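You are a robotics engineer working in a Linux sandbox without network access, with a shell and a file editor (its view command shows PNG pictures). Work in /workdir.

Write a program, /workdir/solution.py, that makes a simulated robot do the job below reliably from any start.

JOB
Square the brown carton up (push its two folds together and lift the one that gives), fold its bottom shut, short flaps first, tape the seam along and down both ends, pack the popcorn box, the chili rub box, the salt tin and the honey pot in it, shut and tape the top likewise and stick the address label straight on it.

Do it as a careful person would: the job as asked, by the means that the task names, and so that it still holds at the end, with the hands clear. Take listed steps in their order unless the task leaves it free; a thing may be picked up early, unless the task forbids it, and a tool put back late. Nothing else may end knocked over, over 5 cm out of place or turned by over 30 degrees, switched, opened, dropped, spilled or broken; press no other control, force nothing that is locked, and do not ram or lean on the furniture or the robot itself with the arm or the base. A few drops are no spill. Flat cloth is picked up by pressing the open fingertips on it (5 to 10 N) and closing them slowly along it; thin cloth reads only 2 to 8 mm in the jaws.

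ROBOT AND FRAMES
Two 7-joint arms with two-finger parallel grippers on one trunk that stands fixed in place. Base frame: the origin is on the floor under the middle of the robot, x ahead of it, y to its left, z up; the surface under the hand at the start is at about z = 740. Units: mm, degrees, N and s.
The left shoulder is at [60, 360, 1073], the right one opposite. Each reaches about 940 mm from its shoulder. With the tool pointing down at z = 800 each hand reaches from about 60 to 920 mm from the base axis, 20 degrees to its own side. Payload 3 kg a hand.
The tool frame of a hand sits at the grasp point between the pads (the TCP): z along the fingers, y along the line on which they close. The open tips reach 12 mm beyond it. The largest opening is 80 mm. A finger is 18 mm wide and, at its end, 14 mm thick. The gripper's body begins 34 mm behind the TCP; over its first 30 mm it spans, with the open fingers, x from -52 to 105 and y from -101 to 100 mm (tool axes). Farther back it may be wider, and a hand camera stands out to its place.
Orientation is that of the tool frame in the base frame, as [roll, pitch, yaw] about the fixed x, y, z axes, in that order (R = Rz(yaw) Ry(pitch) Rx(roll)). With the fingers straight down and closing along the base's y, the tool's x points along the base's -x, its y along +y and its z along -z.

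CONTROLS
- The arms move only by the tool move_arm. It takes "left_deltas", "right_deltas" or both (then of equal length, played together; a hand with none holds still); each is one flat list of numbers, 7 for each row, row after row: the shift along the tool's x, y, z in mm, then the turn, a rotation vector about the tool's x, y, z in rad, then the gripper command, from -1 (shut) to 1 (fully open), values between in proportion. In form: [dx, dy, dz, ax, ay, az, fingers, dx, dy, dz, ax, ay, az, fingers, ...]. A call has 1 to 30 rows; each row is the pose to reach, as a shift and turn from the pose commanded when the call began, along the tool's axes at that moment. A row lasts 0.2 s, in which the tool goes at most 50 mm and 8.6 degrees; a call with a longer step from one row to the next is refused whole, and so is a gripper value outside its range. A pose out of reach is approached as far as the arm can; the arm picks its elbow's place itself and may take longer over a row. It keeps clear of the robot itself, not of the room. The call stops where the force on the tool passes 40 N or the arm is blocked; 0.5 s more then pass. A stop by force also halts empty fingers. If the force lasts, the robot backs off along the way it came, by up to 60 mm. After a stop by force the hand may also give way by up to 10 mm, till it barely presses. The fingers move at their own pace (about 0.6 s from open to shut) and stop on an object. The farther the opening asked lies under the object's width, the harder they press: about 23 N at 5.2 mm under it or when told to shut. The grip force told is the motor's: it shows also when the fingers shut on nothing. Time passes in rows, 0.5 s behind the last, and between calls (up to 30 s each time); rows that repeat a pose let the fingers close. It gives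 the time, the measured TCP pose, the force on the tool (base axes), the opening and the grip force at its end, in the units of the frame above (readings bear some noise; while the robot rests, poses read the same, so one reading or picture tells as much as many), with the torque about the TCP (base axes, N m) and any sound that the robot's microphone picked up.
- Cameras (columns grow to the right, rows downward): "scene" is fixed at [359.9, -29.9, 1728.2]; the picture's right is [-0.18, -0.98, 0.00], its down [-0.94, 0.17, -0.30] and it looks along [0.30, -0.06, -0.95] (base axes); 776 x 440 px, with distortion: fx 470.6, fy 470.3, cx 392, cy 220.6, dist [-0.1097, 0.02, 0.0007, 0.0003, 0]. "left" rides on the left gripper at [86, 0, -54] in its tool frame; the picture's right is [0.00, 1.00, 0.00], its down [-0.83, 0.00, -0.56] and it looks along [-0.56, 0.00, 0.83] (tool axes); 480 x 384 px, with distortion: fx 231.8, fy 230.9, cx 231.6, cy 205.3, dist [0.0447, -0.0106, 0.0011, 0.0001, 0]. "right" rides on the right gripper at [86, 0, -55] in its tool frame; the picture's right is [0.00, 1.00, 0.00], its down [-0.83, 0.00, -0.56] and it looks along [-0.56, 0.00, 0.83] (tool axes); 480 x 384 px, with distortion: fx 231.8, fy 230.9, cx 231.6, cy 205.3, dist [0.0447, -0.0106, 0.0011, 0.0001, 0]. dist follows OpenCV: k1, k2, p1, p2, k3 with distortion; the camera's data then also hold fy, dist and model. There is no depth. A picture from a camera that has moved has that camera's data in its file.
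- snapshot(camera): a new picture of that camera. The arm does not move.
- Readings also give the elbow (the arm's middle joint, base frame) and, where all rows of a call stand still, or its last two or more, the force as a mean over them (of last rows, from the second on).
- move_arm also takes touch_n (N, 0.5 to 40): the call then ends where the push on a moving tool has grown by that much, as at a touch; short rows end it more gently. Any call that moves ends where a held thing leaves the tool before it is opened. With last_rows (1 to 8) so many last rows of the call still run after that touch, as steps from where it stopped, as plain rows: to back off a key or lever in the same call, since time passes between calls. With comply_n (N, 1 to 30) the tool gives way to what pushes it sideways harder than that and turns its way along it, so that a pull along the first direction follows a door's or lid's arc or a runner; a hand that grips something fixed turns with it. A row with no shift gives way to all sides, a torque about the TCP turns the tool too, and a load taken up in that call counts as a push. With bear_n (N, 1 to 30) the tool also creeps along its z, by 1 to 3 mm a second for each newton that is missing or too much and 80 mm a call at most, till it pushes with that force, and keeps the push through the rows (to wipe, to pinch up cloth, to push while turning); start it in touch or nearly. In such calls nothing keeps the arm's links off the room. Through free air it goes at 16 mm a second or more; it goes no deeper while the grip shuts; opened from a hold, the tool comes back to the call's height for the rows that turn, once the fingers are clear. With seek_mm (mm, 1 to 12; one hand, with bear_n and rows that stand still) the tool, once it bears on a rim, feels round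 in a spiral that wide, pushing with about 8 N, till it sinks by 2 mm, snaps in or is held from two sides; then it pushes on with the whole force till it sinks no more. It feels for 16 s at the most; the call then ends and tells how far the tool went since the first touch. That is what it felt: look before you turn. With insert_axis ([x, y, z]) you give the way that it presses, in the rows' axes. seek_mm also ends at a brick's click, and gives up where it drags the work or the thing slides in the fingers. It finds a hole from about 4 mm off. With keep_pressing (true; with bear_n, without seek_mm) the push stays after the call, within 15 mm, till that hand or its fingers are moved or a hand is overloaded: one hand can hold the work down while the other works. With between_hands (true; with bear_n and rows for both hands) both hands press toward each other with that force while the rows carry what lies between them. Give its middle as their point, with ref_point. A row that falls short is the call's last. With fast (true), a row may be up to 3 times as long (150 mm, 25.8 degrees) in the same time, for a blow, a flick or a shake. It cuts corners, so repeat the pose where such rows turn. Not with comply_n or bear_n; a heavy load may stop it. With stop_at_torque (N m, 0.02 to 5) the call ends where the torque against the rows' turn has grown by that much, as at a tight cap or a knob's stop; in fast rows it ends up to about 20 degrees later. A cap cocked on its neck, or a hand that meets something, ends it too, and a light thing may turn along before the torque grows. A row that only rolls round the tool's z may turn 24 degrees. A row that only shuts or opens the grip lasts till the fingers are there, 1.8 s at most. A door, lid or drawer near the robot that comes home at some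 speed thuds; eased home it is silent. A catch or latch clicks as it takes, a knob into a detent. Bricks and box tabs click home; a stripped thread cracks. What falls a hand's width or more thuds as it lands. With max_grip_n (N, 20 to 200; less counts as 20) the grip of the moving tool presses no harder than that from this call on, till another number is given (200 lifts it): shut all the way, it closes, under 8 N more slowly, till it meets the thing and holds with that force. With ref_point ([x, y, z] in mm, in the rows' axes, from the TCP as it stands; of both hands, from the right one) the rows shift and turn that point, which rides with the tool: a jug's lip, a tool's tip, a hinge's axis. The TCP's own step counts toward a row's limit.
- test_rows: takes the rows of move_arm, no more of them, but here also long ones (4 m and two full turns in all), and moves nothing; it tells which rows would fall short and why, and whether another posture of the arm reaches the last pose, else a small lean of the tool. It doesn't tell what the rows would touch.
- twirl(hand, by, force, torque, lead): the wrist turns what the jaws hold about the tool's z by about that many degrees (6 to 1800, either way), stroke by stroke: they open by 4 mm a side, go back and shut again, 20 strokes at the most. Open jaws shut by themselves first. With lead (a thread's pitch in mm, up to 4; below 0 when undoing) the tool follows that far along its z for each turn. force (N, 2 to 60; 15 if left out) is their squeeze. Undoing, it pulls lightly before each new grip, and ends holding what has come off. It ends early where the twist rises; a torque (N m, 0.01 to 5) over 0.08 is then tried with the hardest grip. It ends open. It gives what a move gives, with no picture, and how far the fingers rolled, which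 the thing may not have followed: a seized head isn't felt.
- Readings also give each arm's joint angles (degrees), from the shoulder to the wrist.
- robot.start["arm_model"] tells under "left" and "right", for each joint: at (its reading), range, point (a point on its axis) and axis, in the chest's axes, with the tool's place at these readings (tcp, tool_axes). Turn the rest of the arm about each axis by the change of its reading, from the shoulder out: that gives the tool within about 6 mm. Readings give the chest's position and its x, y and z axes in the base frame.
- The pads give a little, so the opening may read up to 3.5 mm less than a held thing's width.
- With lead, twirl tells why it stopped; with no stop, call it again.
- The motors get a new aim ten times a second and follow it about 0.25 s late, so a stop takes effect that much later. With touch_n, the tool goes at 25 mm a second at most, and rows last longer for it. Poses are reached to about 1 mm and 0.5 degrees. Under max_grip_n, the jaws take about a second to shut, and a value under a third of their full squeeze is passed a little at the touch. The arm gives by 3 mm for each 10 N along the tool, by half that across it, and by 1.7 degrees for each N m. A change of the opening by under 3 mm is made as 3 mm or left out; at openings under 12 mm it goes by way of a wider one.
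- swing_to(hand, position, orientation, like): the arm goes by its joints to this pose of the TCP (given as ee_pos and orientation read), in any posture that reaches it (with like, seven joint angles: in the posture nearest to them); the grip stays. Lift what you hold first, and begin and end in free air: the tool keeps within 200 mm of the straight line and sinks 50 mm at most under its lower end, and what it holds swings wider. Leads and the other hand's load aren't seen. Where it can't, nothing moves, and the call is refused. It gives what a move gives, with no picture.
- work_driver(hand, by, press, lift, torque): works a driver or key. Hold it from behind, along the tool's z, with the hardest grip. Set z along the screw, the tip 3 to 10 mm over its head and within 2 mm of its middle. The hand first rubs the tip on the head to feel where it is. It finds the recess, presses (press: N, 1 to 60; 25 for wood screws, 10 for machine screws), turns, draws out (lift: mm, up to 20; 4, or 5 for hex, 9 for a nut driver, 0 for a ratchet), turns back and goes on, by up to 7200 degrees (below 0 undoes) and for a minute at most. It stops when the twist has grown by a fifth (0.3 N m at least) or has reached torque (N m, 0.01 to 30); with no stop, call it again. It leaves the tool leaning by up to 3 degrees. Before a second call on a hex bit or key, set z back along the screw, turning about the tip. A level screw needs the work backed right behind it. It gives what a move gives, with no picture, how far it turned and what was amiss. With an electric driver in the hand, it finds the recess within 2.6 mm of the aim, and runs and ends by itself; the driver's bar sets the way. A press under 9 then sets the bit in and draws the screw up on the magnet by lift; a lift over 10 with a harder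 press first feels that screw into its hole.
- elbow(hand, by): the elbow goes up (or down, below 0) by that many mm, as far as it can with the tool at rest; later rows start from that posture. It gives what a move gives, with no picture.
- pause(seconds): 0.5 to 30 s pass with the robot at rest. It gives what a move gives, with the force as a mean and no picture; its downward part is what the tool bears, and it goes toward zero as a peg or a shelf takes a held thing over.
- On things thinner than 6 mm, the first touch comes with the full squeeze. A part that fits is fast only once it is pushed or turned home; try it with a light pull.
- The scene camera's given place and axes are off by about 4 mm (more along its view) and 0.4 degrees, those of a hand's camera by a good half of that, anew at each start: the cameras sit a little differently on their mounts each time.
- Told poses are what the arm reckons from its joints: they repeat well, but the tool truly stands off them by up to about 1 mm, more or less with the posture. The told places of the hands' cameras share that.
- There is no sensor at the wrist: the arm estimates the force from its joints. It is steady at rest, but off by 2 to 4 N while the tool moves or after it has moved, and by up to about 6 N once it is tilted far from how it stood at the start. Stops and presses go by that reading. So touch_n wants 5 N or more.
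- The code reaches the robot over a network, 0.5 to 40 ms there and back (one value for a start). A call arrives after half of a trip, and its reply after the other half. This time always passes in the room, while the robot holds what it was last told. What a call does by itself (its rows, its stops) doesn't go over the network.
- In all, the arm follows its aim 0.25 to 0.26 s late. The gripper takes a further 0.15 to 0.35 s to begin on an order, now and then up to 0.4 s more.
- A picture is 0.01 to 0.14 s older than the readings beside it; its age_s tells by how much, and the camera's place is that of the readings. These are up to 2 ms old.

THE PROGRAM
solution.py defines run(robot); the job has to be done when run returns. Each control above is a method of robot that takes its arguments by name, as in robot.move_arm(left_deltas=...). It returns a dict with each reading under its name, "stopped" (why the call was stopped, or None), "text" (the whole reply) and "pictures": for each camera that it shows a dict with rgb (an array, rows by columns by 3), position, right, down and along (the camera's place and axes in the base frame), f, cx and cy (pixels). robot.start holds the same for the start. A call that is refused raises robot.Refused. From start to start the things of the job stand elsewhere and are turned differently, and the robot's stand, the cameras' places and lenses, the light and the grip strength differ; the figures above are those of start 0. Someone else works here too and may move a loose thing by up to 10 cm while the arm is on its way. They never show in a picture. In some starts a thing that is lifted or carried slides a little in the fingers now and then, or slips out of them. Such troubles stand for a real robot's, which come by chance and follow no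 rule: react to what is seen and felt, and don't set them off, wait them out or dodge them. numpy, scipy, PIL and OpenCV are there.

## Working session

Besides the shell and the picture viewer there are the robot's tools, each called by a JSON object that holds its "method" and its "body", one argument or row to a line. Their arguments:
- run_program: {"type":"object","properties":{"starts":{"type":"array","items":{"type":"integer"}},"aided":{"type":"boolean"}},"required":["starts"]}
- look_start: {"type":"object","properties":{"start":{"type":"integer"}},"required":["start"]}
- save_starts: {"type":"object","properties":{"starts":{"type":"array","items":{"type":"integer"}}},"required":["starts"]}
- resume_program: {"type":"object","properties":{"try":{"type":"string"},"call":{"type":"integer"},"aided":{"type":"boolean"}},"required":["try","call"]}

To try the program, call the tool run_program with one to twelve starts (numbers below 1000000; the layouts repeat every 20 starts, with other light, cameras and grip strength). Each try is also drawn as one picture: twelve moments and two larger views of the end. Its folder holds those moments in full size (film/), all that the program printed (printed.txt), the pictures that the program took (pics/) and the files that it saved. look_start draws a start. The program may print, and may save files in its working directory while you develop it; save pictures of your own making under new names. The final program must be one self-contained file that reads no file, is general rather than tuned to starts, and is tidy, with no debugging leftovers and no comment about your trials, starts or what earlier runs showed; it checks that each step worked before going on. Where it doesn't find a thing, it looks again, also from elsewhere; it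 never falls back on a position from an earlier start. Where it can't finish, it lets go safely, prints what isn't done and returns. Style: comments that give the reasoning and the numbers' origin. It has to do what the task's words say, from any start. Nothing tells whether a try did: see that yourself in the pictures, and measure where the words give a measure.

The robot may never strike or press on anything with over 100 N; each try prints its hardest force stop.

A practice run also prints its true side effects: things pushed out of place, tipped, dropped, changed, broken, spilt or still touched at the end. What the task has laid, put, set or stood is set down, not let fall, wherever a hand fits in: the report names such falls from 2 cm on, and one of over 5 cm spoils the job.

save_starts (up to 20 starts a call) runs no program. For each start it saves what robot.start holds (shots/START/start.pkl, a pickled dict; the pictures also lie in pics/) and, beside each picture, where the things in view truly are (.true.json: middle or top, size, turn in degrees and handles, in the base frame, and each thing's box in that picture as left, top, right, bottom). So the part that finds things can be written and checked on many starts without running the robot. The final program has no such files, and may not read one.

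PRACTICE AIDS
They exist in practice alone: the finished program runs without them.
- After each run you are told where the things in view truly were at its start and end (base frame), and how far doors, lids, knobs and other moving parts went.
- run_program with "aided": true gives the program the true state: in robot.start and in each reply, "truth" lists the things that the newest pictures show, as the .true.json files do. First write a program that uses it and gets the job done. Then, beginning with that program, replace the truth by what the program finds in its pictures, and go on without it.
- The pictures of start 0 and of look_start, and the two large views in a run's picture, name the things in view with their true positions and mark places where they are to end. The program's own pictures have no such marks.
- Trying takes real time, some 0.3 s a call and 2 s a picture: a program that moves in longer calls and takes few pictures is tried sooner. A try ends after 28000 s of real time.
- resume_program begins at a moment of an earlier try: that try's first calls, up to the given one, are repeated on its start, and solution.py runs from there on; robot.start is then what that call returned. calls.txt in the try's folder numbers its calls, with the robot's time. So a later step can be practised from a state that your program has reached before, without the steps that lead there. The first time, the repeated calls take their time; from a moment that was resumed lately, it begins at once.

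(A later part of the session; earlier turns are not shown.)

```bash
cd /workdir; ls; wc -l src/*.py; cat mk.sh; cat src/a_base.py
```

```text
__pycache__
c_job_v1.py
dd.py
dev.py
devtail.py
fake.py
kin.py
lg.sh
lib0.py
mk.sh
mont.py
pics
runs
se.py
search.py
sheet.py
shots
solution.py
src
src_v2
src_v3
src_v4
src_v5
start0
steps.py
t1.py
t_all.py
t_box.py
t_col.py
t_fall.py
t_flap.py
t_flap2.py
t_good.py
t_held.py
t_hsv.py
t_ik.py
t_ik2.py
t_ik3.py
t_k.py
t_lab.py
t_mask.py
t_one.py
t_pad.py
t_pick.py
t_see.py
t_show.py
t_sw.py
t_tape.py
t_tape2.py
t_tp.py
tab.py
v
vis0.py
vt.py
x1.py
x2.py
x3.py
x4.py
x5.py
x6.py
x7.py
x8.py
x_shoot.py
  221 src/a_base.py
  459 src/b_see.py
   23 src/b_stub.py
  772 src/c_job.py
 1475 total
#!/bin/bash
# mk.sh truth|dev|final [extra.py]
cd /workdir
B=src/b_see.py; [ -f $B ] || B=src/b_stub.py
cat src/a_base.py $B src/c_job.py > solution.py
[ "$1" = final ] && exit 0
[ "$1" = truth ] && echo "USE_TRUTH = True" >> solution.py
[ -n "$2" ] && cat $2 >> solution.py
cat devtail.py >> solution.py
python -c "import ast;ast.parse(open('solution.py').read())"
"""Sets up the brown carton, packs it, tapes it shut and labels it.

The way through the job follows from how the things behave:
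- The flat carton opens only when its folds are pushed together while one of them is lifted.
- Creases spring back by 50 to 60 degrees, but creep when they are held. So walls and short flaps
  are bent well past their place and held there, and one hand holds the long flaps down while the
  other one tapes.
- The carton is light and slides easily. It is worked on from two sides at once, and it is moved
  to wherever both arms reach for the next step.

Everything is found by laying a model of its edges on the hand cameras' pictures. The sizes in the
models are measured on the things themselves. Each step checks its result by sight, feel or sound;
after a failure the hands let go, look again and repeat the step. Units: mm, degrees, N and s.
"""
import re
from collections import namedtuple
from contextlib import suppress
from copy import copy
from functools import partial
from itertools import cycle, product

import cv2
import numpy as np
from scipy.ndimage import map_coordinates
from scipy.spatial.transform import Rotation, Slerp

# ---------------------------------------------------------------------------- geometry
HANDS = ("left", "right")
X, Y, Z = np.eye(3)
TABLE = 740.0  # the surface under the hands, from the job's description


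def cs(angle):
    return np.cos(np.radians(angle))


def sn(angle):
    return np.sin(np.radians(angle))


def level(heading):
    """The level unit vector with this heading."""
    return np.array([cs(heading), sn(heading), 0.0])


def point(xy, z):
    return np.array([xy[0], xy[1], z], float)


def unit(v):
    return np.asarray(v, float) / np.linalg.norm(v)


def turned(axis, angle):
    """The matrix of a turn about this axis."""
    return Rotation.from_rotvec(unit(axis) * np.radians(angle)).as_matrix()


def euler(angles):
    """The matrix for a yaw, a pitch and a roll."""
    return Rotation.from_euler("ZYX", angles, degrees=True).as_matrix()


def frame(z, x):
    """Tool axes with the fingers along z and the camera's side as near to x as can be."""
    z = unit(z)
    x = unit(x - z * (x @ z))
    return np.column_stack([x, np.cross(z, x), z])


def leaning(side, lean):
    """Fingers down, the wrist leaning by `lean` toward `side`, the camera on that side."""
    return frame(-side * sn(lean) - Z * cs(lean), side * cs(lean) - Z * sn(lean))


def reaching(heading, lean):
    """Fingers down and, by `lean`, toward the heading; the camera on that side."""
    return leaning(level(heading), -lean)


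def placed(feature, where, axes):
    """The tool pose that brings `feature` (tool frame) to `where`."""
    return where - axes @ np.asarray(feature, float), axes


def sides(left):
    """Each hand with the side that it works from."""
    return (("left", left), ("right", -left))


# Places on the hand. The tips are 12 mm beyond the TCP and a finger is 18 mm wide; the outer edge
# is the one on the camera's side.
TIP = (0, 0, 12)
INNER_EDGE = (-9, 0, 12)
OUTER_EDGE = (9, 0, 12)
DOWN = leaning(-X, 0)


class Trouble(Exception):
    """A step did not go as it should."""


class OutOfReach(Trouble):
    """The hand has gone only as far as the arm can."""


def check(holds, otherwise):
    if not holds:
        raise Trouble(otherwise)


# ---------------------------------------------------------------------------- moving
class Arms:
    """Moves the hands through poses (position, axes) in the base frame. `aim` is the commanded
    pose, from which the rows of a call count; a hand that presses on something stands off it."""

    def __init__(self, robot):
        self.robot, self.now = robot, robot.start
        self.aim = {hand: self.pose(hand) for hand in HANDS}
        self.opening = {hand: 80.0 for hand in HANDS}
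        self.sounds = []

    def pose(self, hand):
        axes = Rotation.from_euler("xyz", self.now[hand + "_orientation"], degrees=True)
        return np.array(self.now[hand + "_ee_pos"], float), axes.as_matrix()

    def force(self, hand):
        return np.array(self.now[hand + "_force"], float)

    def width(self, hand):
        return self.now[hand + "_width"]

    def joints(self, hand):
        return np.array(self.now[hand + "_joint angles"], float)

    def go(self, *stations, step=45, turn=8, rows=1, jaws=None, **options):
        """Straight lines through stations ({hand: pose}), by at most `step` mm and `turn` degrees
        a row (the robot allows 50 and 8.6) and in at least `rows` rows to each. Returns whether a
        touch that was asked for ended the move."""
        self.opening.update(jaws or {})
        paths = {hand: [] for station in stations for hand in station}
        at = {hand: self.aim[hand] for hand in paths}
        for station in stations:
            count = rows
            for hand, (p, axes) in station.items():
                angle = np.degrees(Rotation.from_matrix(at[hand][1].T @ axes).magnitude())
                need = max(np.linalg.norm(p - at[hand][0]) / step, angle / turn)
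                count = max(count, int(np.ceil(need)))
            for hand, (p0, axes0) in at.items():
                p1, axes1 = at[hand] = station.get(hand, at[hand])
                between = Slerp([0, 1], Rotation.from_matrix([axes0, axes1]))
                paths[hand] += [(p0 + (p1 - p0) * k, between(k).as_matrix())
                                for k in np.linspace(0, 1, count + 1)[1:]]
        total = len(next(iter(paths.values())))
        return any(self.play({hand: path[first:first + 30] for hand, path in paths.items()}, options)
                   for first in range(0, total, 30))

    def call(self, control, **arguments):
        """Keeps the readings of the reply, and the words for what the microphone picked up."""
        try:
            self.now = getattr(self.robot, control)(**arguments)
        except self.robot.Refused as refusal:
            raise Trouble(f"{control} was refused: {refusal}") from None
        self.sounds += re.findall(r"\w+", " ".join(re.findall("heard:(.*)", self.now["text"])))

    def play(self, paths, options):
        """One call of move_arm. Any stop but a touch that was asked for is Trouble."""
        deltas = {}
        for hand, path in paths.items():
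            p0, axes0 = self.aim[hand]
            deltas[hand + "_deltas"] = [
                float(value) for p, axes in path
                for value in (*axes0.T @ (p - p0), *Rotation.from_matrix(axes0.T @ axes).as_rotvec(),
                              self.opening[hand] / 40 - 1)]
        self.call("move_arm", **deltas, **options)
        stopped = self.now["stopped"]
        if not stopped and "out of reach" not in self.now["text"]:
            self.aim.update({hand: path[-1] for hand, path in paths.items()})
            return False
        self.settle()
        if not stopped:
            raise OutOfReach("a pose is out of reach")
        check("as much as was asked" in stopped, stopped)
        return True

    def settle(self):
        """After a stop the robot's aim is where it stands, no longer where it was sent."""
        self.aim = {hand: self.pose(hand) for hand in HANDS}

    def shift(self, **by):
        self.go({hand: (self.aim[hand][0] + d, self.aim[hand][1]) for hand, d in by.items()}, step=30)

    def grip(self, hand, opening):
        """Returns the width that the jaws come to. Five rows cover their delay and their travel."""
        self.go({hand: self.aim[hand]}, rows=5, jaws={hand: opening})
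        return self.width(hand)

    def wait(self, seconds):
        self.call("pause", seconds=seconds)

    def swing(self, hand, pose, like):
        """Goes to the pose by the joints, ending in the posture nearest to `like`."""
        orientation = Rotation.from_matrix(pose[1]).as_euler("xyz", degrees=True)
        self.call("swing_to", hand=hand, position=pose[0].tolist(), orientation=orientation.tolist(),
                  like=[float(angle) for angle in like])
        self.aim[hand] = pose
        if self.now["stopped"]:
            self.settle()
            raise Trouble("the swing was stopped: " + self.now["stopped"])

    def feel(self, station, depths, push, enough):
        """Goes on through station(depth) till push() has grown by `enough` since the first
        depth, which is to be in free air. Returns that depth, or None if nothing resisted.
        Unlike a stop by touch_n, this leaves the push on, also that of the other hand."""
        self.go(station(depths[0]), step=6)
        free = push()
        for depth in depths[1:]:
            self.go(station(depth), step=3)
            if push() - free >= enough:
                return depth
        return None
```

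```bash
cd /workdir; cat src/c_job.py | head -420
```

```text
# ---------------------------------------------------------------------------- places
# The table's near edge is at x = 480 and the leaflet's stand at x = 870; the label's feeder and the
# goods stand left of y = -30. With its fingers down a hand reaches about 800 mm from its shoulder.
LEFT_SHOULDER = np.array([60.0, 360.0])
SQUARING = Sleeve(np.array([560.0, -203.0]), -60.0, 2.0)  # each hand reaches its fold, and the ring has room
# Standing, the carton is as near to the left arm as the table's edge and the feeder allow.
STAND_AT, PACK_AT, TAPE_AT = np.array([595.0, -215.0]), np.array([600.0, -240.0]), np.array([602.0, -215.0])
FOLD_HEADING = 55.0  # each arm reaches one short flap, and the left one reaches inside
TAPE_HEADING = 10.0  # the right arm reaches the far end with the gun
FLIP_AT = np.array([620.0, -340.0])  # hands that lie level beside the carton clear the feeder
CLEAR_OF_GOODS = np.array([600.0, -420.0])
GUN_REST = Thing(np.array([585.0, -712.0]), 0.0)  # right of all that the carton and the hands sweep
GUN_HIGH = {"right": (np.array([520.0, -560.0, 1100.0]), DOWN)}
GUN_LYING, GUN_CARRIED = TABLE + 29, TABLE + 45  # heights of the handle's middle; the roll is 58 thick
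ROLLER = (-180.5, -32.5, 0)  # the axis of the gun's roller (radius 12) in the frame of the hand that holds it
RIGHT_ASIDE = {"right": (np.array([600.0, -560.0, 1050.0]), leaning(-Y, 0))}
REST = {"right": (RIGHT_ASIDE["right"], (-21, 6, 0, 114, 0, 60, -110)),
        "left": ((np.array([540.0, 50.0, 1100.0]), leaning(Y, 0)), (-20, 10, 0, 115, 0, 55, -105))}
# The hand with its camera is 202 by 161 and only just fits the carton, with its jaws along the seam.
# So the goods go in one row across the middle: the boxes side by side, the cans on top of them.
# grip_offset (toward the camera) and grip_depth place the TCP on the good. The leans are what the
# arm needs to reach; `across` is the TCP's place right of the seam, `floor` what the good rests on.
Packing = namedtuple("Packing", "grip_offset grip_depth pick_lean place_lean across floor")
PACKING = {"popcorn box": Packing(-4, 8, 12, 22, 38, TABLE + 7), "chili rub box": Packing(11, 7, 18, 21, 7, TABLE + 7),
           "salt tin": Packing(0, 12, 15, 20, 42, TABLE + 45), "honey pot": Packing(0, 12, 12, 12, -8, TABLE + 39)}


class Seam:
    """Poses for taping. `along` runs from the far end (-110) to the near one (110), the way that the
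    gun goes, and `up` from the top of the shut flaps."""

    def __init__(self, box):
        self.top, self.run, self.left = point(box.centre, box.rim + 2), -level(box.heading), level(box.heading + 90)
        self.roller, self.sag = np.array(ROLLER, float), 0

    def hold_both(self, along, up):
        """One finger of the open left hand on each flap, the wrist leaning away from the gun."""
        axes = frame(-Z * cs(20) - self.run * sn(20), self.run)
        return {"left": placed(OUTER_EDGE, self.top + self.run * along + Z * up, axes)}

    def hold_side(self, up, outward=0):
        """Both fingers on the left flap near its crease, beside the gun's way."""
        where = self.top + self.left * (60 + outward) + self.run * outward + Z * up
        return {"left": placed(OUTER_EDGE, where, leaning(self.left, 30))}

    def gun(self, along, up, tilt, aside=0):
        """The roller's axis there, the handle leaning by `tilt` from upright the way it goes."""
        axes = frame(self.left, Z * cs(tilt) + self.run * sn(tilt))
        where, axes = placed(self.roller, self.top + self.run * along - self.left * aside + Z * up, axes)
        return {"right": (where, axes @ turned(Y, -self.sag))}


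def seek(look):
    """Calls look(offset) for one viewpoint after the other till it finds the thing."""
    for offset in ((0, 0), (-40, -70), (50, 60), (80, -100), (-50, 110)):
        found = look(np.array(offset, float))
        if found:
            return found
    return None


# ---------------------------------------------------------------------------- the job
class Job:
    def __init__(self, robot):
        self.arms = Arms(robot)
        self.sight = Sight(robot, self.arms)
        # Where to look first: the carton lies ahead of the robot and the gun on its right.
        self.sleeve = Sleeve(np.array([660.0, -90.0]), -97.0, 2.0)
        self.gun = Thing(np.array([620.0, -570.0]), 0.0)
        self.box = self.gun_home = self.views = None
        self.gun_held = self.taped = self.label_carried = False
        self.good_held = self.good_lost_at = None
        self.missed_grips = 0

    # ------------------------------------------------------------------ looking
    def watch(self, target):
        """Views from both hands, one on each side of the target, which between them see all four
        walls. It also turns both elbows outward, so that the arms keep clear of each other."""
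        to_shoulder = point(LEFT_SHOULDER, target[2]) - target - 135 * Y
        target = target + unit(to_shoulder) * max(0, np.linalg.norm(to_shoulder) - 775)
        with suppress(OutOfReach):
            self.arms.go({hand: (target + 135 * side + 290 * Z, leaning(side, 12)) for hand, side in sides(Y)},
                         jaws={"left": 80, "right": 80})
        for hand, wanted in (("left", 42), ("right", -40)):
            joints = self.arms.joints(hand)
            if abs(joints[0] - wanted) > 15:  # joints 1 and 3, turned against each other, move only the elbow
                like = joints + (wanted - joints[0]) * np.array([1, 0, -1, 0, 0, 0, 0])
                self.arms.swing(hand, self.arms.aim[hand], like)
        self.views = [self.sight.view(hand) for hand in HANDS]
        return self.views

    def see_sleeve(self, **change):
        expected = self.sleeve._replace(**change)
        middle = Z * (TABLE + 75 * sn(expected.ring)) + level(expected.yaw) * (110 + 75 * cs(expected.ring))
        sleeve = seek(lambda by: self.sight.sleeve(self.watch(point(expected.fold + by, 0) + middle),
                                                   expected._replace(fold=expected.fold + by)))
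        check(sleeve, "the carton is not to be seen")
        self.sleeve = sleeve
        return sleeve

    def see_box(self, **change):
        expected = self.box._replace(**change)
        box = seek(lambda by: self.sight.box(self.watch(point(expected.centre + by, expected.rim + 10)),
                                             expected._replace(centre=expected.centre + by)))
        check(box, "the carton is not to be seen")
        self.box = box
        return box

    def see_thing(self, hand, viewpoint, find, expected):
        def look(by):
            with suppress(OutOfReach):
                self.arms.go({hand: (viewpoint[0] + point(by, 0), viewpoint[1])}, jaws={hand: 80})
            self.views = [self.sight.view(hand)]
            return find(self.views, expected._replace(xy=expected.xy + by))

        return seek(look)

    # ------------------------------------------------------------------ the tape gun
    @staticmethod
    def at_gun(place, z):
        return {"right": (point(place.xy, z), leaning(-level(place.yaw), 0))}

    def see_gun(self):
        gun = self.see_thing("right", (point(self.gun.xy, 1000), DOWN), self.sight.gun, self.gun)
        check(gun, "the tape gun is not to be seen")
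        self.gun = gun._replace(yaw=(gun.yaw + 180) % 360 - 180)
        return self.gun

    def take_gun(self):
        """Looks once more from close by, and takes it by its handle, which is 22 thick."""
        arms = self.arms
        arms.go(self.at_gun(self.gun, 1000), self.at_gun(self.gun, 870), jaws={"right": 60})
        gun = self.sight.gun([self.sight.view("right")], self.gun)
        check(gun and np.linalg.norm(gun.xy - self.gun.xy) < 25, "the tape gun is no longer under the hand")
        arms.go(self.at_gun(gun, 820), step=15)
        check(not arms.go(self.at_gun(gun, GUN_LYING), step=5, touch_n=8), "the fingers have met something at the gun")
        check(17 < arms.grip("right", 0) < 26, "the tape gun's handle is not in the jaws")
        self.gun, self.gun_held = gun, True

    def raising_gun(self, place):
        """The way from where the gun lies to where it stands on its head, over free ground. The head
        skims the table, so that it cannot sag in a weak grip."""
        tcp, axes = self.at_gun(place, GUN_LYING + 7)["right"]
        start, end = tcp + axes @ ROLLER, np.array([560.0, -420.0, GUN_LYING + 7])
        return [{"right": placed(ROLLER, start + (end - start) * k, reaching(100 + (80 + place.yaw) * (1 - k), 90 * k))}
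                for k in np.linspace(0, 1, 9)]

    def lay_gun(self, place):
        arms = self.arms
        arms.go(self.at_gun(place, GUN_LYING), step=5)
        arms.grip("right", 60)
        self.gun, self.gun_held = place, False
        arms.shift(right=140 * Z)

    def move_gun(self, place):
        """Sees to it that the gun lies there. Where it is first seen is its home."""
        for _ in range(3):
            gun = self.see_gun()
            self.gun_home = self.gun_home or gun
            if np.linalg.norm(gun.xy - place.xy) < 15 and abs(gun.yaw - place.yaw) < 8:
                return
            self.take_gun()
            self.arms.go(self.at_gun(gun, GUN_CARRIED), self.at_gun(place, GUN_CARRIED), step=25)
            self.lay_gun(place)
        raise Trouble("the tape gun does not stay where it is laid")

    # ------------------------------------------------------------------ squaring up
    def drag_sleeve(self):
        """Slides the flat carton, 370 long and 7 to 12 high, under the tips of both hands. They
        hold card much better than the table does, so 7 N on each is enough."""
        arms, sleeve = self.arms, self.sleeve
        middle = point(sleeve.fold, TABLE) + 180 * level(sleeve.yaw)
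        goal = point(SQUARING.fold, TABLE) + 180 * level(SQUARING.yaw)

        def both(k, up):
            u = level(sleeve.yaw + (SQUARING.yaw - sleeve.yaw) * k)
            centre, near = middle + (goal - middle) * k + Z * up, np.cross(u, Z)
            return {"left": placed(INNER_EDGE, centre - 110 * u + 35 * near + 9.5 * Z, reaching(-45, 12)),
                    "right": placed(OUTER_EDGE, centre + 150 * u + 12.5 * Z, leaning(level(-110), 5))}

        arms.go(both(0, 60), jaws={"left": 0, "right": 0})
        up = arms.feel(lambda up: both(0, up), (10, -1, -2.5, -4, -5.5, -7),
                       lambda: (arms.force("left") + arms.force("right"))[2] / 2, 7)
        check(up is not None, "the flat carton is not under the fingers")
        arms.go(*[both(k / 6, up) for k in range(1, 7)], step=12, turn=3)
        arms.go(both(1, 120))

    def pop_sleeve(self):
        """Pushes the folds together with the upright sides of the fingers. At 25 N the right fold
        sticks to them and can be lifted on its arc, while the squeeze is eased."""
        arms, sleeve = self.arms, self.sleeve
        u, fold = level(sleeve.yaw), point(sleeve.fold, TABLE)

        def both(ring, squeeze, up=0, up_left=0):
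            far = fold + u * (221 + 150 * cs(ring) - squeeze) + Z * (2 + 150 * (sn(ring) - sn(2)) + up)
            return {"left": placed(INNER_EDGE, fold + u * (squeeze - 1) + Z * (1.5 + up_left), leaning(-u, 0)),
                    "right": placed(OUTER_EDGE, far, leaning(-u, 0))}

        arms.go(both(2, -15, 120, 120), jaws={"left": 50, "right": 50})
        arms.go(both(2, -15, 16, 16), step=20)
        arms.go(both(2, -15), step=4)
        squeeze = arms.feel(lambda s: both(2, s), (-6, *range(4, 28, 2)),
                            lambda: (arms.force("right") - arms.force("left")) @ u / 2, 25)
        check(squeeze is not None, "the folds give no resistance")
        arms.go(*[both(ring, squeeze * k, -3) for ring, k in
                  ((5, 1), (10, 0.93), (20, 0.6), (30, 0.33), (40, 0.2), (47, 0.13))], rows=3)
        arms.go(both(30, 0), both(15, -4), both(10, -20), both(10, -20, 100, 100), rows=2)

    def overbend_sleeve(self):
        """The left fingers stop the left fold while the right fold, cradled between the open right
        fingers, is led on to 130 degrees (the ring ends at 135). From there it springs back to about 80."""
        arms, sleeve = self.arms, self.sleeve
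        u, fold = level(sleeve.yaw), point(sleeve.fold, TABLE)

        def stop(ring, inward, up=0):
            inward += min(0, 70 * cs(ring) / sn(ring) - 26.5)  # the hand's body gives way to the rising wall
            return {"left": placed(INNER_EDGE, fold + u * (inward - 1) + Z * (6.2 + up), leaning(-u, 15))}

        def cradle(ring, outward, up=0):
            axes = frame(-u * sn(12) - Z * cs(12), np.cross(u, Z))
            drop = 80 * sn(12)  # the outer finger hangs so far below the one that lies on the upper wall
            along = 221 + 150 * cs(ring) + outward + np.clip(-drop * cs(ring) / sn(ring), 0, 10)
            return {"right": placed((0, -40, 12), fold + u * along + Z * (7 + 150 * sn(ring) - drop + up), axes)}

        first = max(12, sleeve.ring - 3)
        arms.go({**stop(first, -12, 100), **cradle(first, 15, 100)}, jaws={"left": 50, "right": 80})
        arms.go({**stop(first, -12, 1), **cradle(first, 15)}, step=15)
        arms.go({**stop(first, 2), **cradle(first, -2, 1)}, step=3)
        arms.go(*[{**stop(ring, 2), **cradle(ring, -2, 1)} for ring in np.linspace(first, 92, 22)])
        # Past upright, the right hand presses the carton on the table, and the left one makes room.
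        arms.go(cradle(92, -2, -8), step=2)
        arms.go(stop(92, -10, 15), step=8)
        arms.go(stop(92, -20, 80), stop(92, -60, 140), stop(92, -200, 250))
        arms.go(*[cradle(ring, -2, -8) for ring in np.linspace(92, 130, 14)])
        arms.wait(4)
        arms.go(*[cradle(ring, 0, up) for ring, up in ((125, -6), (115, -6), (105, -4), (95, 0), (85, 6), (75, 15))],
                rows=2)
        arms.go(cradle(75, 30, 100))

    def stand_sleeve(self):
        """The bottom faces the robot. Takes its right short flap, tips the carton up over the edges
        of its top flaps and tows it round. Squeezing it instead would shear the loose ring."""
        arms, sleeve = self.arms, self.sleeve
        u, away = level(sleeve.yaw), level(sleeve.yaw + 90)
        wall = u * cs(sleeve.ring) + Z * sn(sleeve.ring)
        centre = point(sleeve.fold, TABLE + 2) + 110 * u + 75 * wall
        pinch = centre + 110 * u - 109 * away  # 17 in from the flap's edge
        axes = frame(away * sn(65) - wall * cs(65), -away - wall)  # so the hand clears the table before and after
        arms.go({"left": (np.array([520.0, 100.0, 1120.0]), leaning(Y, 0)),
                 "right": (pinch - 70 * axes[:, 2] + 200 * Z, axes)}, jaws={"right": 40})
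        arms.go({"right": (pinch - 70 * axes[:, 2] + 40 * Z, axes)}, {"right": (pinch - 45 * axes[:, 2], axes)})
        arms.go({"right": (pinch, axes)}, step=12)
        check(1 < arms.grip("right", 0) < 7, "the flap is not in the jaws")

        def tipping(tilt, xy):
            turn = turned(-u, tilt)
            height = (75 * sn(sleeve.ring) + 3) * cs(tilt) + 129 * sn(tilt) + 1  # the lowest edge skims the table
            return {"right": (point(xy, TABLE + height) + turn @ (pinch - centre), turn @ axes)}

        upright = np.array([620.0, -280.0])
        arms.go(*[tipping(90 * k, centre[:2] + (upright - centre[:2]) * k) for k in np.linspace(0, 1, 16)[1:]])
        start, upright_axes = arms.aim["right"]
        yaw = FOLD_HEADING - 180 - sleeve.yaw

        def towed(k):  # standing free, the ring settles at about 78 degrees
            at = point(upright + (STAND_AT - upright) * k, start[2]) + 111.5 * level(sleeve.yaw + yaw * k)
            return {"right": (at, turned(Z, (yaw + 78 - sleeve.ring) * k) @ upright_axes)}

        arms.go(*[towed(k) for k in np.linspace(0, 1, 13)[1:]])
        self.box = Box(STAND_AT, FOLD_HEADING, -12.0, (0, 0), (0, 0), True)
        arms.grip("right", 40)
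        arms.shift(right=-60 * arms.aim["right"][1][:, 2] + 40 * Z)

    # ------------------------------------------------------------------ flaps
    def fold_short_flaps(self):
        """One finger of each hand leads its flap down into the carton, to 150 degrees. Held there
        for 12 s the flaps stay level, and between the long walls they keep the carton square."""
        arms, box = self.arms, self.box
        centre, across = point(box.centre, box.rim - 4), level(box.heading + 90)

        def both(inward, up, lean):
            station = {}
            for hand, end in sides(level(box.heading)):
                axes = frame(-end * sn(lean) - Z * cs(lean), across)
                finger = (0, -40 * np.sign(axes[:, 1] @ end), 12)
                station[hand] = placed(finger, centre + end * (109 - inward) + Z * up, axes)
            return station

        arms.go(both(-30, 130, 20), jaws={"left": 80, "right": 80})
        arms.go(both(-30, 40, 20), step=20)
        arms.go(*[both(*at) for at in ((5, 38, 20), (25, 28, 20), (32, 12, 18), (32, 0, 15), (26, -26, 8),
                                       (17, -36, 6))], rows=3)
        arms.wait(12)
        arms.go(both(26, -26, 8), both(32, 0, 15), both(32, 45, 20), both(10, 130, 20), rows=2)

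    def push_long_flaps(self, angle, lean, outward=0, up=0):
        """The fingers' sides on the flaps' free edges, at this angle or, if more, at a flap's own."""
        box, station = self.box, {}
        for (hand, side), flap in zip(sides(level(box.heading + 90)), box.long_flaps):
            at = max(angle, min(flap, 0))
            edge = point(box.centre, box.rim) + side * (78.5 - 76 * sn(at) + outward) + Z * (76 * cs(at) + up)
            station[hand] = placed((-9, 0, -6), edge, leaning(side, lean))
        return station

    def press_long_flaps(self, inward, up):
        """The fingertips so far from the creases. Leaning by 40 degrees, the hands clear each other."""
        box = self.box
        return {hand: placed(INNER_EDGE, point(box.centre, box.rim + up) + side * (77 - inward), leaning(side, 40))
                for hand, side in sides(level(box.heading + 90))}

    def raise_long_flaps(self):
        """Brings flaps that hang out to 35 degrees past upright, from where they spring upright."""
        arms, push, press = self.arms, self.push_long_flaps, self.press_long_flaps
        arms.go(push(-90, 20, 18, 80), jaws={"left": 80, "right": 80})
        arms.go(push(-90, 20, 18), step=15)
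        arms.go(push(-70, 20), push(-55, 22), push(-40, 26), push(-20, 32), press(10, 55), press(32, 45), rows=3)
        arms.wait(3)
        arms.go(press(-30, 60), press(-50, 130), rows=2)

    def fold_long_flaps(self):
        """The short flaps keep these from being overbent. Held shut for 8 s they stay over half
        shut, which lets one hand press both of them down from above."""
        arms, push, press = self.arms, self.push_long_flaps, self.press_long_flaps
        arms.go(push(-90, 32, 20, 70), jaws={"left": 80, "right": 80})
        arms.go(push(-90, 32, 20), step=15)
        arms.go(*[press(*at) for at in ((10, 55), (28, 47), (42, 35), (50, 24), (52, 17), (52, 9))], rows=3)
        arms.wait(8)
        arms.go(press(30, 40), press(-30, 60), press(-40, 130), rows=2)

    def splay_long_flaps(self):
        """Holds the long flaps out at their end stop of 120 degrees, so that they stay at about 70
        and leave room for the wrist that packs."""
        arms, box = self.arms, self.box
        centre = point(box.centre, box.rim)

        def both(angle, up=0):
            station = {}
            for hand, side in sides(level(box.heading + 90)):
                axes = leaning(side, 20)
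                inner = -side * cs(angle) + Z * sn(angle)
                on_flap = centre + 77 * side + 55 * (side * sn(angle) + Z * cs(angle))
                station[hand] = placed(TIP, on_flap + inner * (1.5 + 9 * abs(inner @ axes[:, 0])) + Z * up, axes)
            return station

        arms.go(both(0, 90), jaws={"left": 80, "right": 80})
        arms.go(both(-22, 50), both(-22), rows=4)
        arms.go(*[both(angle) for angle in (*range(0, 124, 15), 124)], rows=2)
        arms.wait(8)
        arms.go(both(110), both(90), both(60, 10), both(60, 110), rows=2)

    # ------------------------------------------------------------------ moving the carton
    def flip_box(self):
        """Squeezes the carton between the fingertips with 13 N and rolls it over with both wrists.
        The tips hold only within 15 degrees of square on the wall, hence leans of 75 to 105."""
        arms, box = self.arms, self.box

        def both(xy, heading, up, half, lean, roll=0):
            # The tips press 25 below the walls' middle (869), so that the hands clear the table afterwards.
            across = level(heading + 90)
            turn, edge = turned(across, roll), np.sign(90.001 - lean)
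            return {hand: placed((-9 * edge, 0, 12), point(xy, 869 + up) + side * half + turn @ Z * (9 * edge - 25),
                                 turn @ leaning(side, lean)) for hand, side in sides(across)}

        # First it is slid to the right, to make room for the left hand beside the feeder.
        across = level(box.heading + 90)
        here = (box.centre + across[:2] * min(0, (FLIP_AT - box.centre) @ across[:2] + 20), box.heading)
        arms.go(both(box.centre, box.heading, 130, 110, 40), jaws={"left": 80, "right": 80})
        arms.go(both(box.centre, box.heading, 35, 95, 40), both(box.centre, box.heading, 35, 80, 40), step=30)
        arms.go(both(*here, 35, 80, 40), step=15)
        arms.go(both(*here, 25, 92, 45), both(*here, 0, 92, 75))
        half = arms.feel(lambda half: both(*here, 0, half, 75), (85, 77, 75, 73, 71, 69, 67),
                         lambda: (arms.force("left") - arms.force("right")) @ across / 2, 13)
        check(half is not None, "the carton is not between the hands")
        # Lifted by 90, its corners and flaps clear the table as it rolls.
        arms.go(*[both(here[0] + (FLIP_AT - here[0]) * k, box.heading * (1 - k), 90 * min(1, 2 * k), half,
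                       75 + 15 * max(0, 2 * k - 1)) for k in np.linspace(0, 1, 11)[1:]])
        arms.go(*[both(FLIP_AT, 0, 90, half, 90, roll) for roll in np.linspace(0, 180, 27)[1:]])
        self.box, self.taped = Box(FLIP_AT, 0.0, 0.0, (0, 0), (0, 0), False), False
        # With no flaps under it, it now stands 76 lower.
        arms.go(*[both(FLIP_AT, 0, 90 - 70 * k, half, 90 + 15 * k, 180) for k in np.linspace(0, 1, 6)[1:]])
        arms.go(both(FLIP_AT, 0, -66, half, 105, 180), step=18)
        arms.go(both(FLIP_AT, 0, -76, half, 105, 180), step=3)
        arms.go(both(FLIP_AT, 0, -76, 100, 105, 180), step=4)
        arms.go(both(FLIP_AT, 0, 10, 135, 105, 180))
        arms.go({hand: (point(FLIP_AT, 1040) + 230 * side, leaning(-X, 0)) for hand, side in sides(Y)})

    def pull_box(self, goal, heading):
        """Slides the carton by an upright flap: the right one or, if that hangs out, the near one."""
        arms, box = self.arms, self.box
        side, distance = (-90, 77) if box.long_flaps[1] > -25 else (180, 112)

        def hand(k, up=0):
            outward = box.heading + (heading - box.heading) * k + side
            centre = point(box.centre + (goal - box.centre) * k, box.rim + 60 + up)
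            return {"right": (centre + distance * level(outward), leaning(level(outward - 90), 0))}

        arms.go({"left": (arms.aim["left"][0] + 120 * Y, arms.aim["left"][1]), **hand(0, 90)}, jaws={"right": 80})
        arms.go(hand(0), step=20)
        check(1 < arms.grip("right", 0) < 7, "the flap is not in the jaws")
        arms.go(*[hand(k / 12) for k in range(1, 13)])
        self.box = box._replace(centre=goal, heading=heading)
        arms.grip("right", 60)
        arms.go(hand(1, 90))

    # ------------------------------------------------------------------ taping
    # The roller touches an end wall at along = 122 either way, and the top at up = 12. Each leg of
    # tape goes 50 down its end, nearly half the wall, as the leaflet shows.
    def stick_tape(self, seam):
        """The tape sticks from about 4.5 N on. Across the gun's handle that is all that a weak grip
        bears before the jaws are pried open; they resist a quick push more. So the far leg is laid
        in three short strokes, each begun with such a push. Tape that sticks is heard to unwind."""
        arms, gun = self.arms, seam.gun
        arms.go(*self.raising_gun(self.gun))
        seam.sag = self.sight.gun_sag()
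        arms.go(gun(-146, -47, 6, 125), gun(-143, -47, -4), step=35)
        arms.sounds.clear()
        for up in (-47, -35, -23):
            arms.go(gun(-133, up, -10), step=8)
```

```bash
cd /workdir; sed -n 420,780p src/c_job.py
```

```text
            arms.go(gun(-133, up, -10), step=8)
            arms.go(gun(-105, up, -10))
            arms.go(gun(-105, up + 12, -10), step=4)
        check("rip" in arms.sounds, "the tape does not stick to the carton's end")
        # A roller that is pressed into a corner jams, so it goes round with a few mm to spare.
        arms.go(gun(-119, -8, -10), gun(-123, 5, -10), gun(-121, 14, -10), gun(-113, 20, -5), rows=3)

    def run_tape(self, seam):
        """Rolls along the top with 7 N or more. Once the tape holds the flaps, at the middle, the
        left hand gets out of the gun's way and goes on holding the carton from the side."""
        arms, gun = self.arms, seam.gun
        press = arms.feel(lambda up: gun(-104, up, 0), (22, 18, 15, 12, 9, 7, 5, 3), lambda: arms.force("right")[2], 7)
        check(press is not None, "the roller does not meet the carton's top")
        seam.roller[0] -= max(0, press - 9)  # an early touch tells how far the gun has slid out of the jaws
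        press = min(press, 9)
        arms.go(gun(8, press, 0), step=6)
        self.box = self.box._replace(long_flaps=(90, 90))
        arms.go(seam.hold_both(85, 20), step=6)
        arms.go(seam.hold_both(150, 100), seam.hold_side(80, 60), seam.hold_side(25))
        held = arms.feel(seam.hold_side, (15, -6, -9, -11, -13, -15, -17), lambda: arms.force("left")[2], 16)
        check(held is not None, "the left hand does not meet the carton's top")
        arms.go(*[gun(along, press + up, tilt) for along, up, tilt in (
            (40, 0, 5), (60, 0, 10), (80, 2, 10), (100, 3, 10), (112, 4, 15), (122, 4, 15))],
            gun(132, 6, 30), gun(134, -5, 55), gun(131, -10, 88), rows=3)

    def cut_tape(self, seam):
        """Rolls down the near end, with the handle level so that the push goes straight through it.
        Then the gun is tipped back till its blade, which meets the wall at a tilt of about 40, is
        heard to cut. If it has not, the tape parts as the gun is drawn off."""
        arms, gun = self.arms, seam.gun
        wall = arms.feel(lambda along: gun(along, -10, 88), (128, *range(123, 108, -1)),
                         lambda: arms.force("right") @ seam.run, 8)
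        check(wall is not None, "the roller does not meet the carton's near end")
        arms.go(gun(wall, -47, 88), step=4)
        arms.sounds.clear()
        arms.go(*[gun(wall + 3 * k, -47, 88 - 38 * k) for k in np.linspace(0, 1, 9)[1:]])
        for along, tilt in ((2, 42), (0, 38), (-2, 34), (-4, 30), (-6, 26)):
            arms.go(gun(wall + along, -47, tilt), step=4, turn=3)
            if "snap" in arms.sounds:
                break
        arms.go(gun(145, -47, tilt), gun(180, -40, 30), step=5)
        arms.go(gun(180, -30, 15, 140), step=20)
        check("snap" in arms.sounds, "the tape is not cut")

    def see_tape(self):
        """Whether tape runs along the seam and, as seen from beyond each end, 35 or more down it."""
        arms, seam = self.arms, Seam(self.see_box())
        along = seam.top + np.outer(np.arange(-100, 101, 10), seam.run)
        on_top = any(view.shows_tape(along, seam.left) for view in self.views)
        above, ends = dict(arms.aim), dict(sides(seam.run))
        arms.go({hand: (seam.top + 200 * ends[hand] + 70 * side + 80 * Z, leaning(side, 12))
                 for hand, side in sides(seam.left)})
        legs = [self.sight.view(hand).shows_tape(seam.top + 110 * end - np.outer(range(15, 36, 5), Z), seam.left)
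                for hand, end in ends.items()]
        arms.go(above)
        return on_top and all(legs)

    def tape_seam(self, gun_to):
        """The left hand holds flaps and carton down with 20 N against the roller's push and the tape's pull."""
        arms, seam = self.arms, Seam(self.box)
        arms.go(seam.hold_both(85, 130))
        arms.go(seam.hold_both(85, 56), step=20)
        held = arms.feel(partial(seam.hold_both, 85), (50, *range(-9, -22, -2)), lambda: arms.force("left")[2], 20)
        check(held is not None, "the flaps are not under the left hand")
        self.take_gun()
        self.stick_tape(seam)
        self.run_tape(seam)
        self.cut_tape(seam)
        self.taped = True
        arms.go(seam.hold_side(120))
        arms.go(*reversed(self.raising_gun(gun_to)))
        self.lay_gun(gun_to)

    # ------------------------------------------------------------------ packing
    def see_good(self, name):
        """The search takes in the board, all within 100 of it, and the way to the carton."""
        self.arms.go(RIGHT_ASIDE)
        return self.see_thing("left", (np.array([705.0, 5.0, 990.0]), reaching(0, 15)),
                              lambda views, expected: self.sight.good(views, name, expected, 200),
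                              Thing(np.array([755.0, 60.0]), 0.0))

    def take_good(self, name, far):
        """Looks again from close by and once more before the jaws shut, as it may be moved meanwhile."""
        arms, how = self.arms, PACKING[name]

        def at(lying, up):
            away = lying.xy - LEFT_SHOULDER
            arm = np.degrees(np.arctan2(away[1], away[0]))
            # The wrist turns from -55 to 125. A can is taken along the arm's line, or after a miss askew.
            yaw = arm + (0, 40, -15)[self.missed_grips % 3] if lying.good.form == "can" else (lying.yaw + 55) % 180 - 55
            # Each degree of lean along the arm's line reaches 4.2 mm farther, even if it is sideways to the hand.
            lean = max(0, np.linalg.norm(away) - 785) / 4.2
            axes = (reaching(yaw, max(how.pick_lean, lean / cs(yaw - arm))) if yaw - arm < 55
                    else frame(level(arm) * sn(lean) - Z * cs(lean), level(yaw)))
            offset = min(how.grip_offset, lying.good.depth / 2 - 12)
            height = lying.floor + lying.good.height - how.grip_depth + up
            return {"left": (point(lying.xy, height) + offset * level(yaw), axes)}

        arms.go(at(far, 170), at(far, 75))
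        lying = self.sight.good(self.views + [self.sight.view("left")], name, far, 24)
        check(lying, f"the {name} is no longer under the hand")
        arms.go(at(lying, 36), step=12)
        arms.go(at(lying, 0), step=5, touch_n=8)
        down = arms.pose("left")[0][2] < at(lying, 7)["left"][0][2]
        self.missed_grips += not down
        check(down, f"the fingers have met something at the {name}")
        check(self.sight.still_there([self.sight.view("left")], lying), f"the {name} is not between the fingers")
        check(abs(arms.grip("left", 0) - lying.good.width + 1) < 4, f"the {name} is not in the jaws")
        self.good_held, self.missed_grips = at(lying, 0), 0
        arms.shift(left=(990 - arms.aim["left"][0][2]) * Z)
        return lying.good

    def stow_good(self, name, good):
        """Over the short flaps, which stand 920 high, and down till it is felt to rest. If it meets
        something on the way, it is tried again a little to the left."""
        arms, box, how = self.arms, self.box, PACKING[name]

        def in_box(underside, nudge=0):
            across = level(box.heading - 90) * (how.across + nudge)
            return {"left": (point(box.centre, underside + good.height - how.grip_depth) + across,
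                             reaching(box.heading - 90, how.place_lean))}

        arms.go(in_box(955))
        for nudge in (0, -4):
            arms.go(in_box(box.rim + 22, nudge), step=15)
            if not arms.go(in_box(how.floor + 18, nudge), step=5, touch_n=8):
                check(arms.go(in_box(TABLE, nudge), step=2, touch_n=6), f"the {name} finds no rest in the carton")
                break
        check(arms.pose("left")[0][2] + how.grip_depth < box.rim + 2, f"the {name} stands out of the carton")
        arms.grip("left", min(80, good.width + 16))
        self.good_held = None
        arms.go(in_box(955, nudge), step=20)

    def return_good(self):
        arms, (where, axes) = self.arms, self.good_held["left"]
        arms.shift(left=max(0, 990 - arms.aim["left"][0][2]) * Z)
        arms.go({"left": (point(where, 990), axes)}, {"left": (where + 20 * Z, axes)}, step=30)
        arms.go({"left": (where - 4 * Z, axes)}, step=2, touch_n=6)

    # ------------------------------------------------------------------ the label
    def carry_label(self):
        """The label, 114 by 76, juts out of its feeder toward the robot. It is taken by that end,
        peeled off upward and laid, free end first, on the left flap from the seam to the edge."""
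        arms, box = self.arms, self.box
        arms.go(RIGHT_ASIDE)
        label = self.see_thing("left", (np.array([540.0, 110.0, 1010.0]), leaning(Y, 0)),
                               lambda views, expected: self.sight.label(views, expected, FEEDER),
                               Thing(np.array([530.0, 50.0]), 0.0))
        check(label, "the label is not to be seen")
        slant = turned(Y, -max(0, -8 - label.yaw))  # the wrist comes no farther round than to -8 degrees

        def hand(origin, heading, along, up, tilt):
            """The fingers point along the heading, `tilt` below level, one over the other."""
            ahead = level(heading)
            axes = frame(ahead * cs(tilt) - Z * sn(tilt), level(heading + 90))
            return {"left": placed(TIP, origin + ahead * along + Z * up, axes @ slant.T)}

        end = point(label.xy, FEEDER) - 57 * level(label.yaw)
        arms.grip("left", 32)
        arms.swing("left", hand(end, label.yaw, -20, 140, 28)["left"], [50, 23, 0, 142, -125, 50, 75])
        arms.go(hand(end, label.yaw, -30, 50, 28))
        arms.go(hand(end, label.yaw, -22, 18, 28), step=15)
        arms.go(hand(end, label.yaw, 13, 7, 28), step=6)
        arms.grip("left", 0)
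        arms.go(*[hand(end, label.yaw, *at, 28) for at in ((15, 15), (20, 35), (26, 60), (28, 90), (28, 150))], rows=4)
        # Its free end now hangs about 71 ahead of the tips and 70 below them, and sticks where it lands.
        spot = point(box.centre, box.rim + 2) + 36 * level(box.heading + 90)
        arms.go(hand(spot, box.heading, -14, 130, 28))
        arms.go(*[hand(spot, box.heading, *at) for at in ((-14, 78, 28), (-14, 68, 28), (-26, 54, 32), (-34, 40, 38),
                                                          (-39, 30, 42), (-39, 22, 45))], step=4)
        # The lower finger is drawn out from under the glue along its own length.
        arms.grip("left", 16)
        self.label_carried = True
        arms.go(*[hand(spot, box.heading, along, up, 45) for along, up in ((-48, 25), (-58, 32), (-70, 42))], step=3)
        arms.go(hand(spot, box.heading, -90, 70, 45), hand(spot, box.heading, -90, 180, 45))
        arms.swing("left", *REST["left"])

    def see_label(self):
        box = self.see_box()
        return self.sight.label(self.views, Thing(box.centre, box.heading), box.rim + 2)

    def press_label(self, label):
        """Dabs it down at six places, with two fingers and 7 N."""
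        arms, top, across = self.arms, point(label.xy, self.box.rim + 2), level(label.yaw + 90)

        def dab(aside, up):
            return {"left": placed(TIP, top + across * aside + Z * up, leaning(across, 0))}

        arms.go({**dab(0, 60), **RIGHT_ASIDE}, jaws={"left": 60})
        arms.go(dab(0, 12), step=20)
        up = arms.feel(partial(dab, 0), (10, -3, -5, -7, -9), lambda: arms.force("left")[2], 7)
        check(up is not None, "the label is not under the fingers")
        for aside in (22, -22):
            arms.go(dab(0, 10), dab(aside, 10), dab(aside, up), dab(aside, up), dab(aside, 10), step=6)
        arms.go(dab(0, 120))

    # ------------------------------------------------------------------ the steps, each with its check
    # A step goes by the carton's state as last seen, so that it can be repeated after a failure.
    def place_sleeve(self):
        for _ in range(4):
            sleeve = self.see_sleeve()
            if np.linalg.norm(sleeve.fold - SQUARING.fold) < 12 and abs(sleeve.yaw - SQUARING.yaw) < 3.5:
                return
            self.drag_sleeve()
            self.sleeve = SQUARING
        raise Trouble("the flat carton does not follow the fingers")

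    def square_up(self):
        if self.sleeve.ring < 8:
            self.place_sleeve()
            self.pop_sleeve()
            check(self.see_sleeve(ring=16).ring >= 8, "the carton has not opened")
        if self.sleeve.ring < 62:
            self.overbend_sleeve()
            check(self.see_sleeve(ring=80).ring >= 62, "the carton has sprung back")

    def stand_up(self):
        if not self.box:
            self.stand_sleeve()
        self.see_box()

    def bring(self, goal, heading):
        for _ in range(3):
            if self.box.is_at(goal, heading):
                return
            self.pull_box(goal, heading)
            self.see_box()
        check(self.box.is_at(goal, heading), "the carton does not follow the hand")

    def shut_short_flaps(self):
        self.fold_short_flaps()
        check(min(self.see_box(skew=0, short_flaps=(90, 90)).short_flaps) > 83, "the short flaps stand up again")

    def shut_long_flaps(self):
        if min(self.box.long_flaps) < -30:
            self.raise_long_flaps()
            check(min(self.see_box(long_flaps=(0, 0)).long_flaps) > -30, "the long flaps hang out again")
        if max(self.box.long_flaps) < 25:
            self.bring(TAPE_AT, TAPE_HEADING)
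        self.fold_long_flaps()
        check(min(self.see_box(long_flaps=(48, 48)).long_flaps) > 35, "the long flaps stand up again")

    def tape(self):
        if not self.taped:
            self.move_gun(GUN_REST)
            self.tape_seam(GUN_REST if self.box.bottom_up else self.gun_home)
        self.taped = self.see_tape()
        check(self.taped, "the tape does not run along the seam and down both ends")

    def turn_over(self):
        if self.box.bottom_up:
            self.flip_box()
        self.see_box()

    def open_wide(self):
        self.bring(PACK_AT, FOLD_HEADING)
        self.splay_long_flaps()
        check(max(self.see_box(long_flaps=(-70, -70)).long_flaps) < -55, "the long flaps stand up again")

    def pack(self, name):
        lying, lost_at = self.see_good(name), self.good_lost_at
        if lost_at is None or self.box.gap(lying.xy if lying else lost_at) > 10:  # else it has slipped into the carton
            if lying and self.box.gap(lying.xy, overhang=75) < 125:  # the hand's body needs that much room
                self.bring(CLEAR_OF_GOODS, FOLD_HEADING)
                lying = self.see_good(name)
            check(lying, f"the {name} is not to be seen")
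            good = self.take_good(name, lying)
            if not self.box.is_at(PACK_AT, FOLD_HEADING):
                self.pull_box(PACK_AT, FOLD_HEADING)
                self.arms.go(RIGHT_ASIDE)
            self.stow_good(name, good)
        self.good_lost_at = None

    def label(self):
        if not self.label_carried:
            self.carry_label()
        label = self.see_label()
        self.label_carried = bool(label)
        check(label, "the label is not on the carton")
        self.press_label(label)
        label = self.see_label()
        check(label and abs(label.yaw - self.box.heading) < 8, "the label does not lie straight")

    # ------------------------------------------------------------------ all of it
    def let_go(self):
        """Sets down what is held, frees both hands and brings them to rest high over the table.
        What has slipped out is to be looked for under the hand."""
        arms = self.arms
        arms.settle()
        slipped = {hand: f"({hand} hand): the held thing left" in arms.now["text"] for hand in HANDS}
        with suppress(Trouble):
            if self.gun_held and not slipped["right"]:
                arms.shift(right=max(0, 1100 - arms.aim["right"][0][2]) * Z)
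                arms.go(GUN_HIGH)
                arms.go(self.at_gun(GUN_REST, 1000), self.at_gun(GUN_REST, GUN_CARRIED), step=25)
                self.lay_gun(GUN_REST)
            if self.good_held and not slipped["left"]:
                self.return_good()
                self.good_held = None
        if self.gun_held:
            self.gun = Thing(np.minimum(arms.aim["right"][0][:2], (640, -400)), 0.0)
        if self.good_held:
            self.good_lost_at = arms.aim["left"][0][:2]
        self.gun_held, self.good_held = False, None
        with suppress(Trouble):
            arms.go(dict(arms.aim), rows=4, jaws={hand: min(80, arms.width(hand) + 20) for hand in HANDS})
        for hand in HANDS:
            with suppress(Trouble):  # a leaning hand first backs off along its fingers
                fingers = arms.aim[hand][1][:, 2]
                arms.shift(**{hand: 30 * Z if fingers[2] < -0.9 else 10 * Z - 40 * fingers})
        for hand in HANDS:
            with suppress(Trouble):
                arms.shift(**{hand: max(0, 1080 - arms.aim[hand][0][2]) * Z})
        for hand, (pose, like) in REST.items():
            with suppress(Trouble):
                arms.swing(hand, pose, like)

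    def steps(self):
        def shut(end):
            return [(f"fold the {end}'s short flaps", self.shut_short_flaps),
                    (f"fold the {end}'s long flaps", self.shut_long_flaps), (f"tape the {end}", self.tape)]

        return [("lay the tape gun aside", partial(self.move_gun, GUN_REST)),
                ("square the carton up", self.square_up), ("stand it bottom up", self.stand_up), *shut("bottom"),
                ("turn the carton over", self.turn_over), ("open its top wide", self.open_wide),
                *[(f"pack the {name}", partial(self.pack, name)) for name in PACKING],
                ("look at the packed carton", self.see_box), *shut("top"),
                ("put the tape gun back", lambda: self.move_gun(self.gun_home)), ("stick the label on", self.label)]

    def insist(self, name, step):
        """Gives a step five tries, with a fresh look at the carton before each new one."""
        for failures in range(5):
            try:
                if failures:
                    self.see_box() if self.box else self.see_sleeve()
                step()
                return True
            except Trouble as trouble:
                print(f"Trouble as I {name}: {trouble}")
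                self.let_go()
        return False

    def run(self):
        steps = self.steps()
        for number, (name, step) in enumerate(steps):
            if not self.insist(name, step):
                print("Not done:", "; ".join(name for name, _ in steps[number:]))
                return
        print("The carton is packed, taped and labelled.")


def run(robot):
    Job(robot).run()
```

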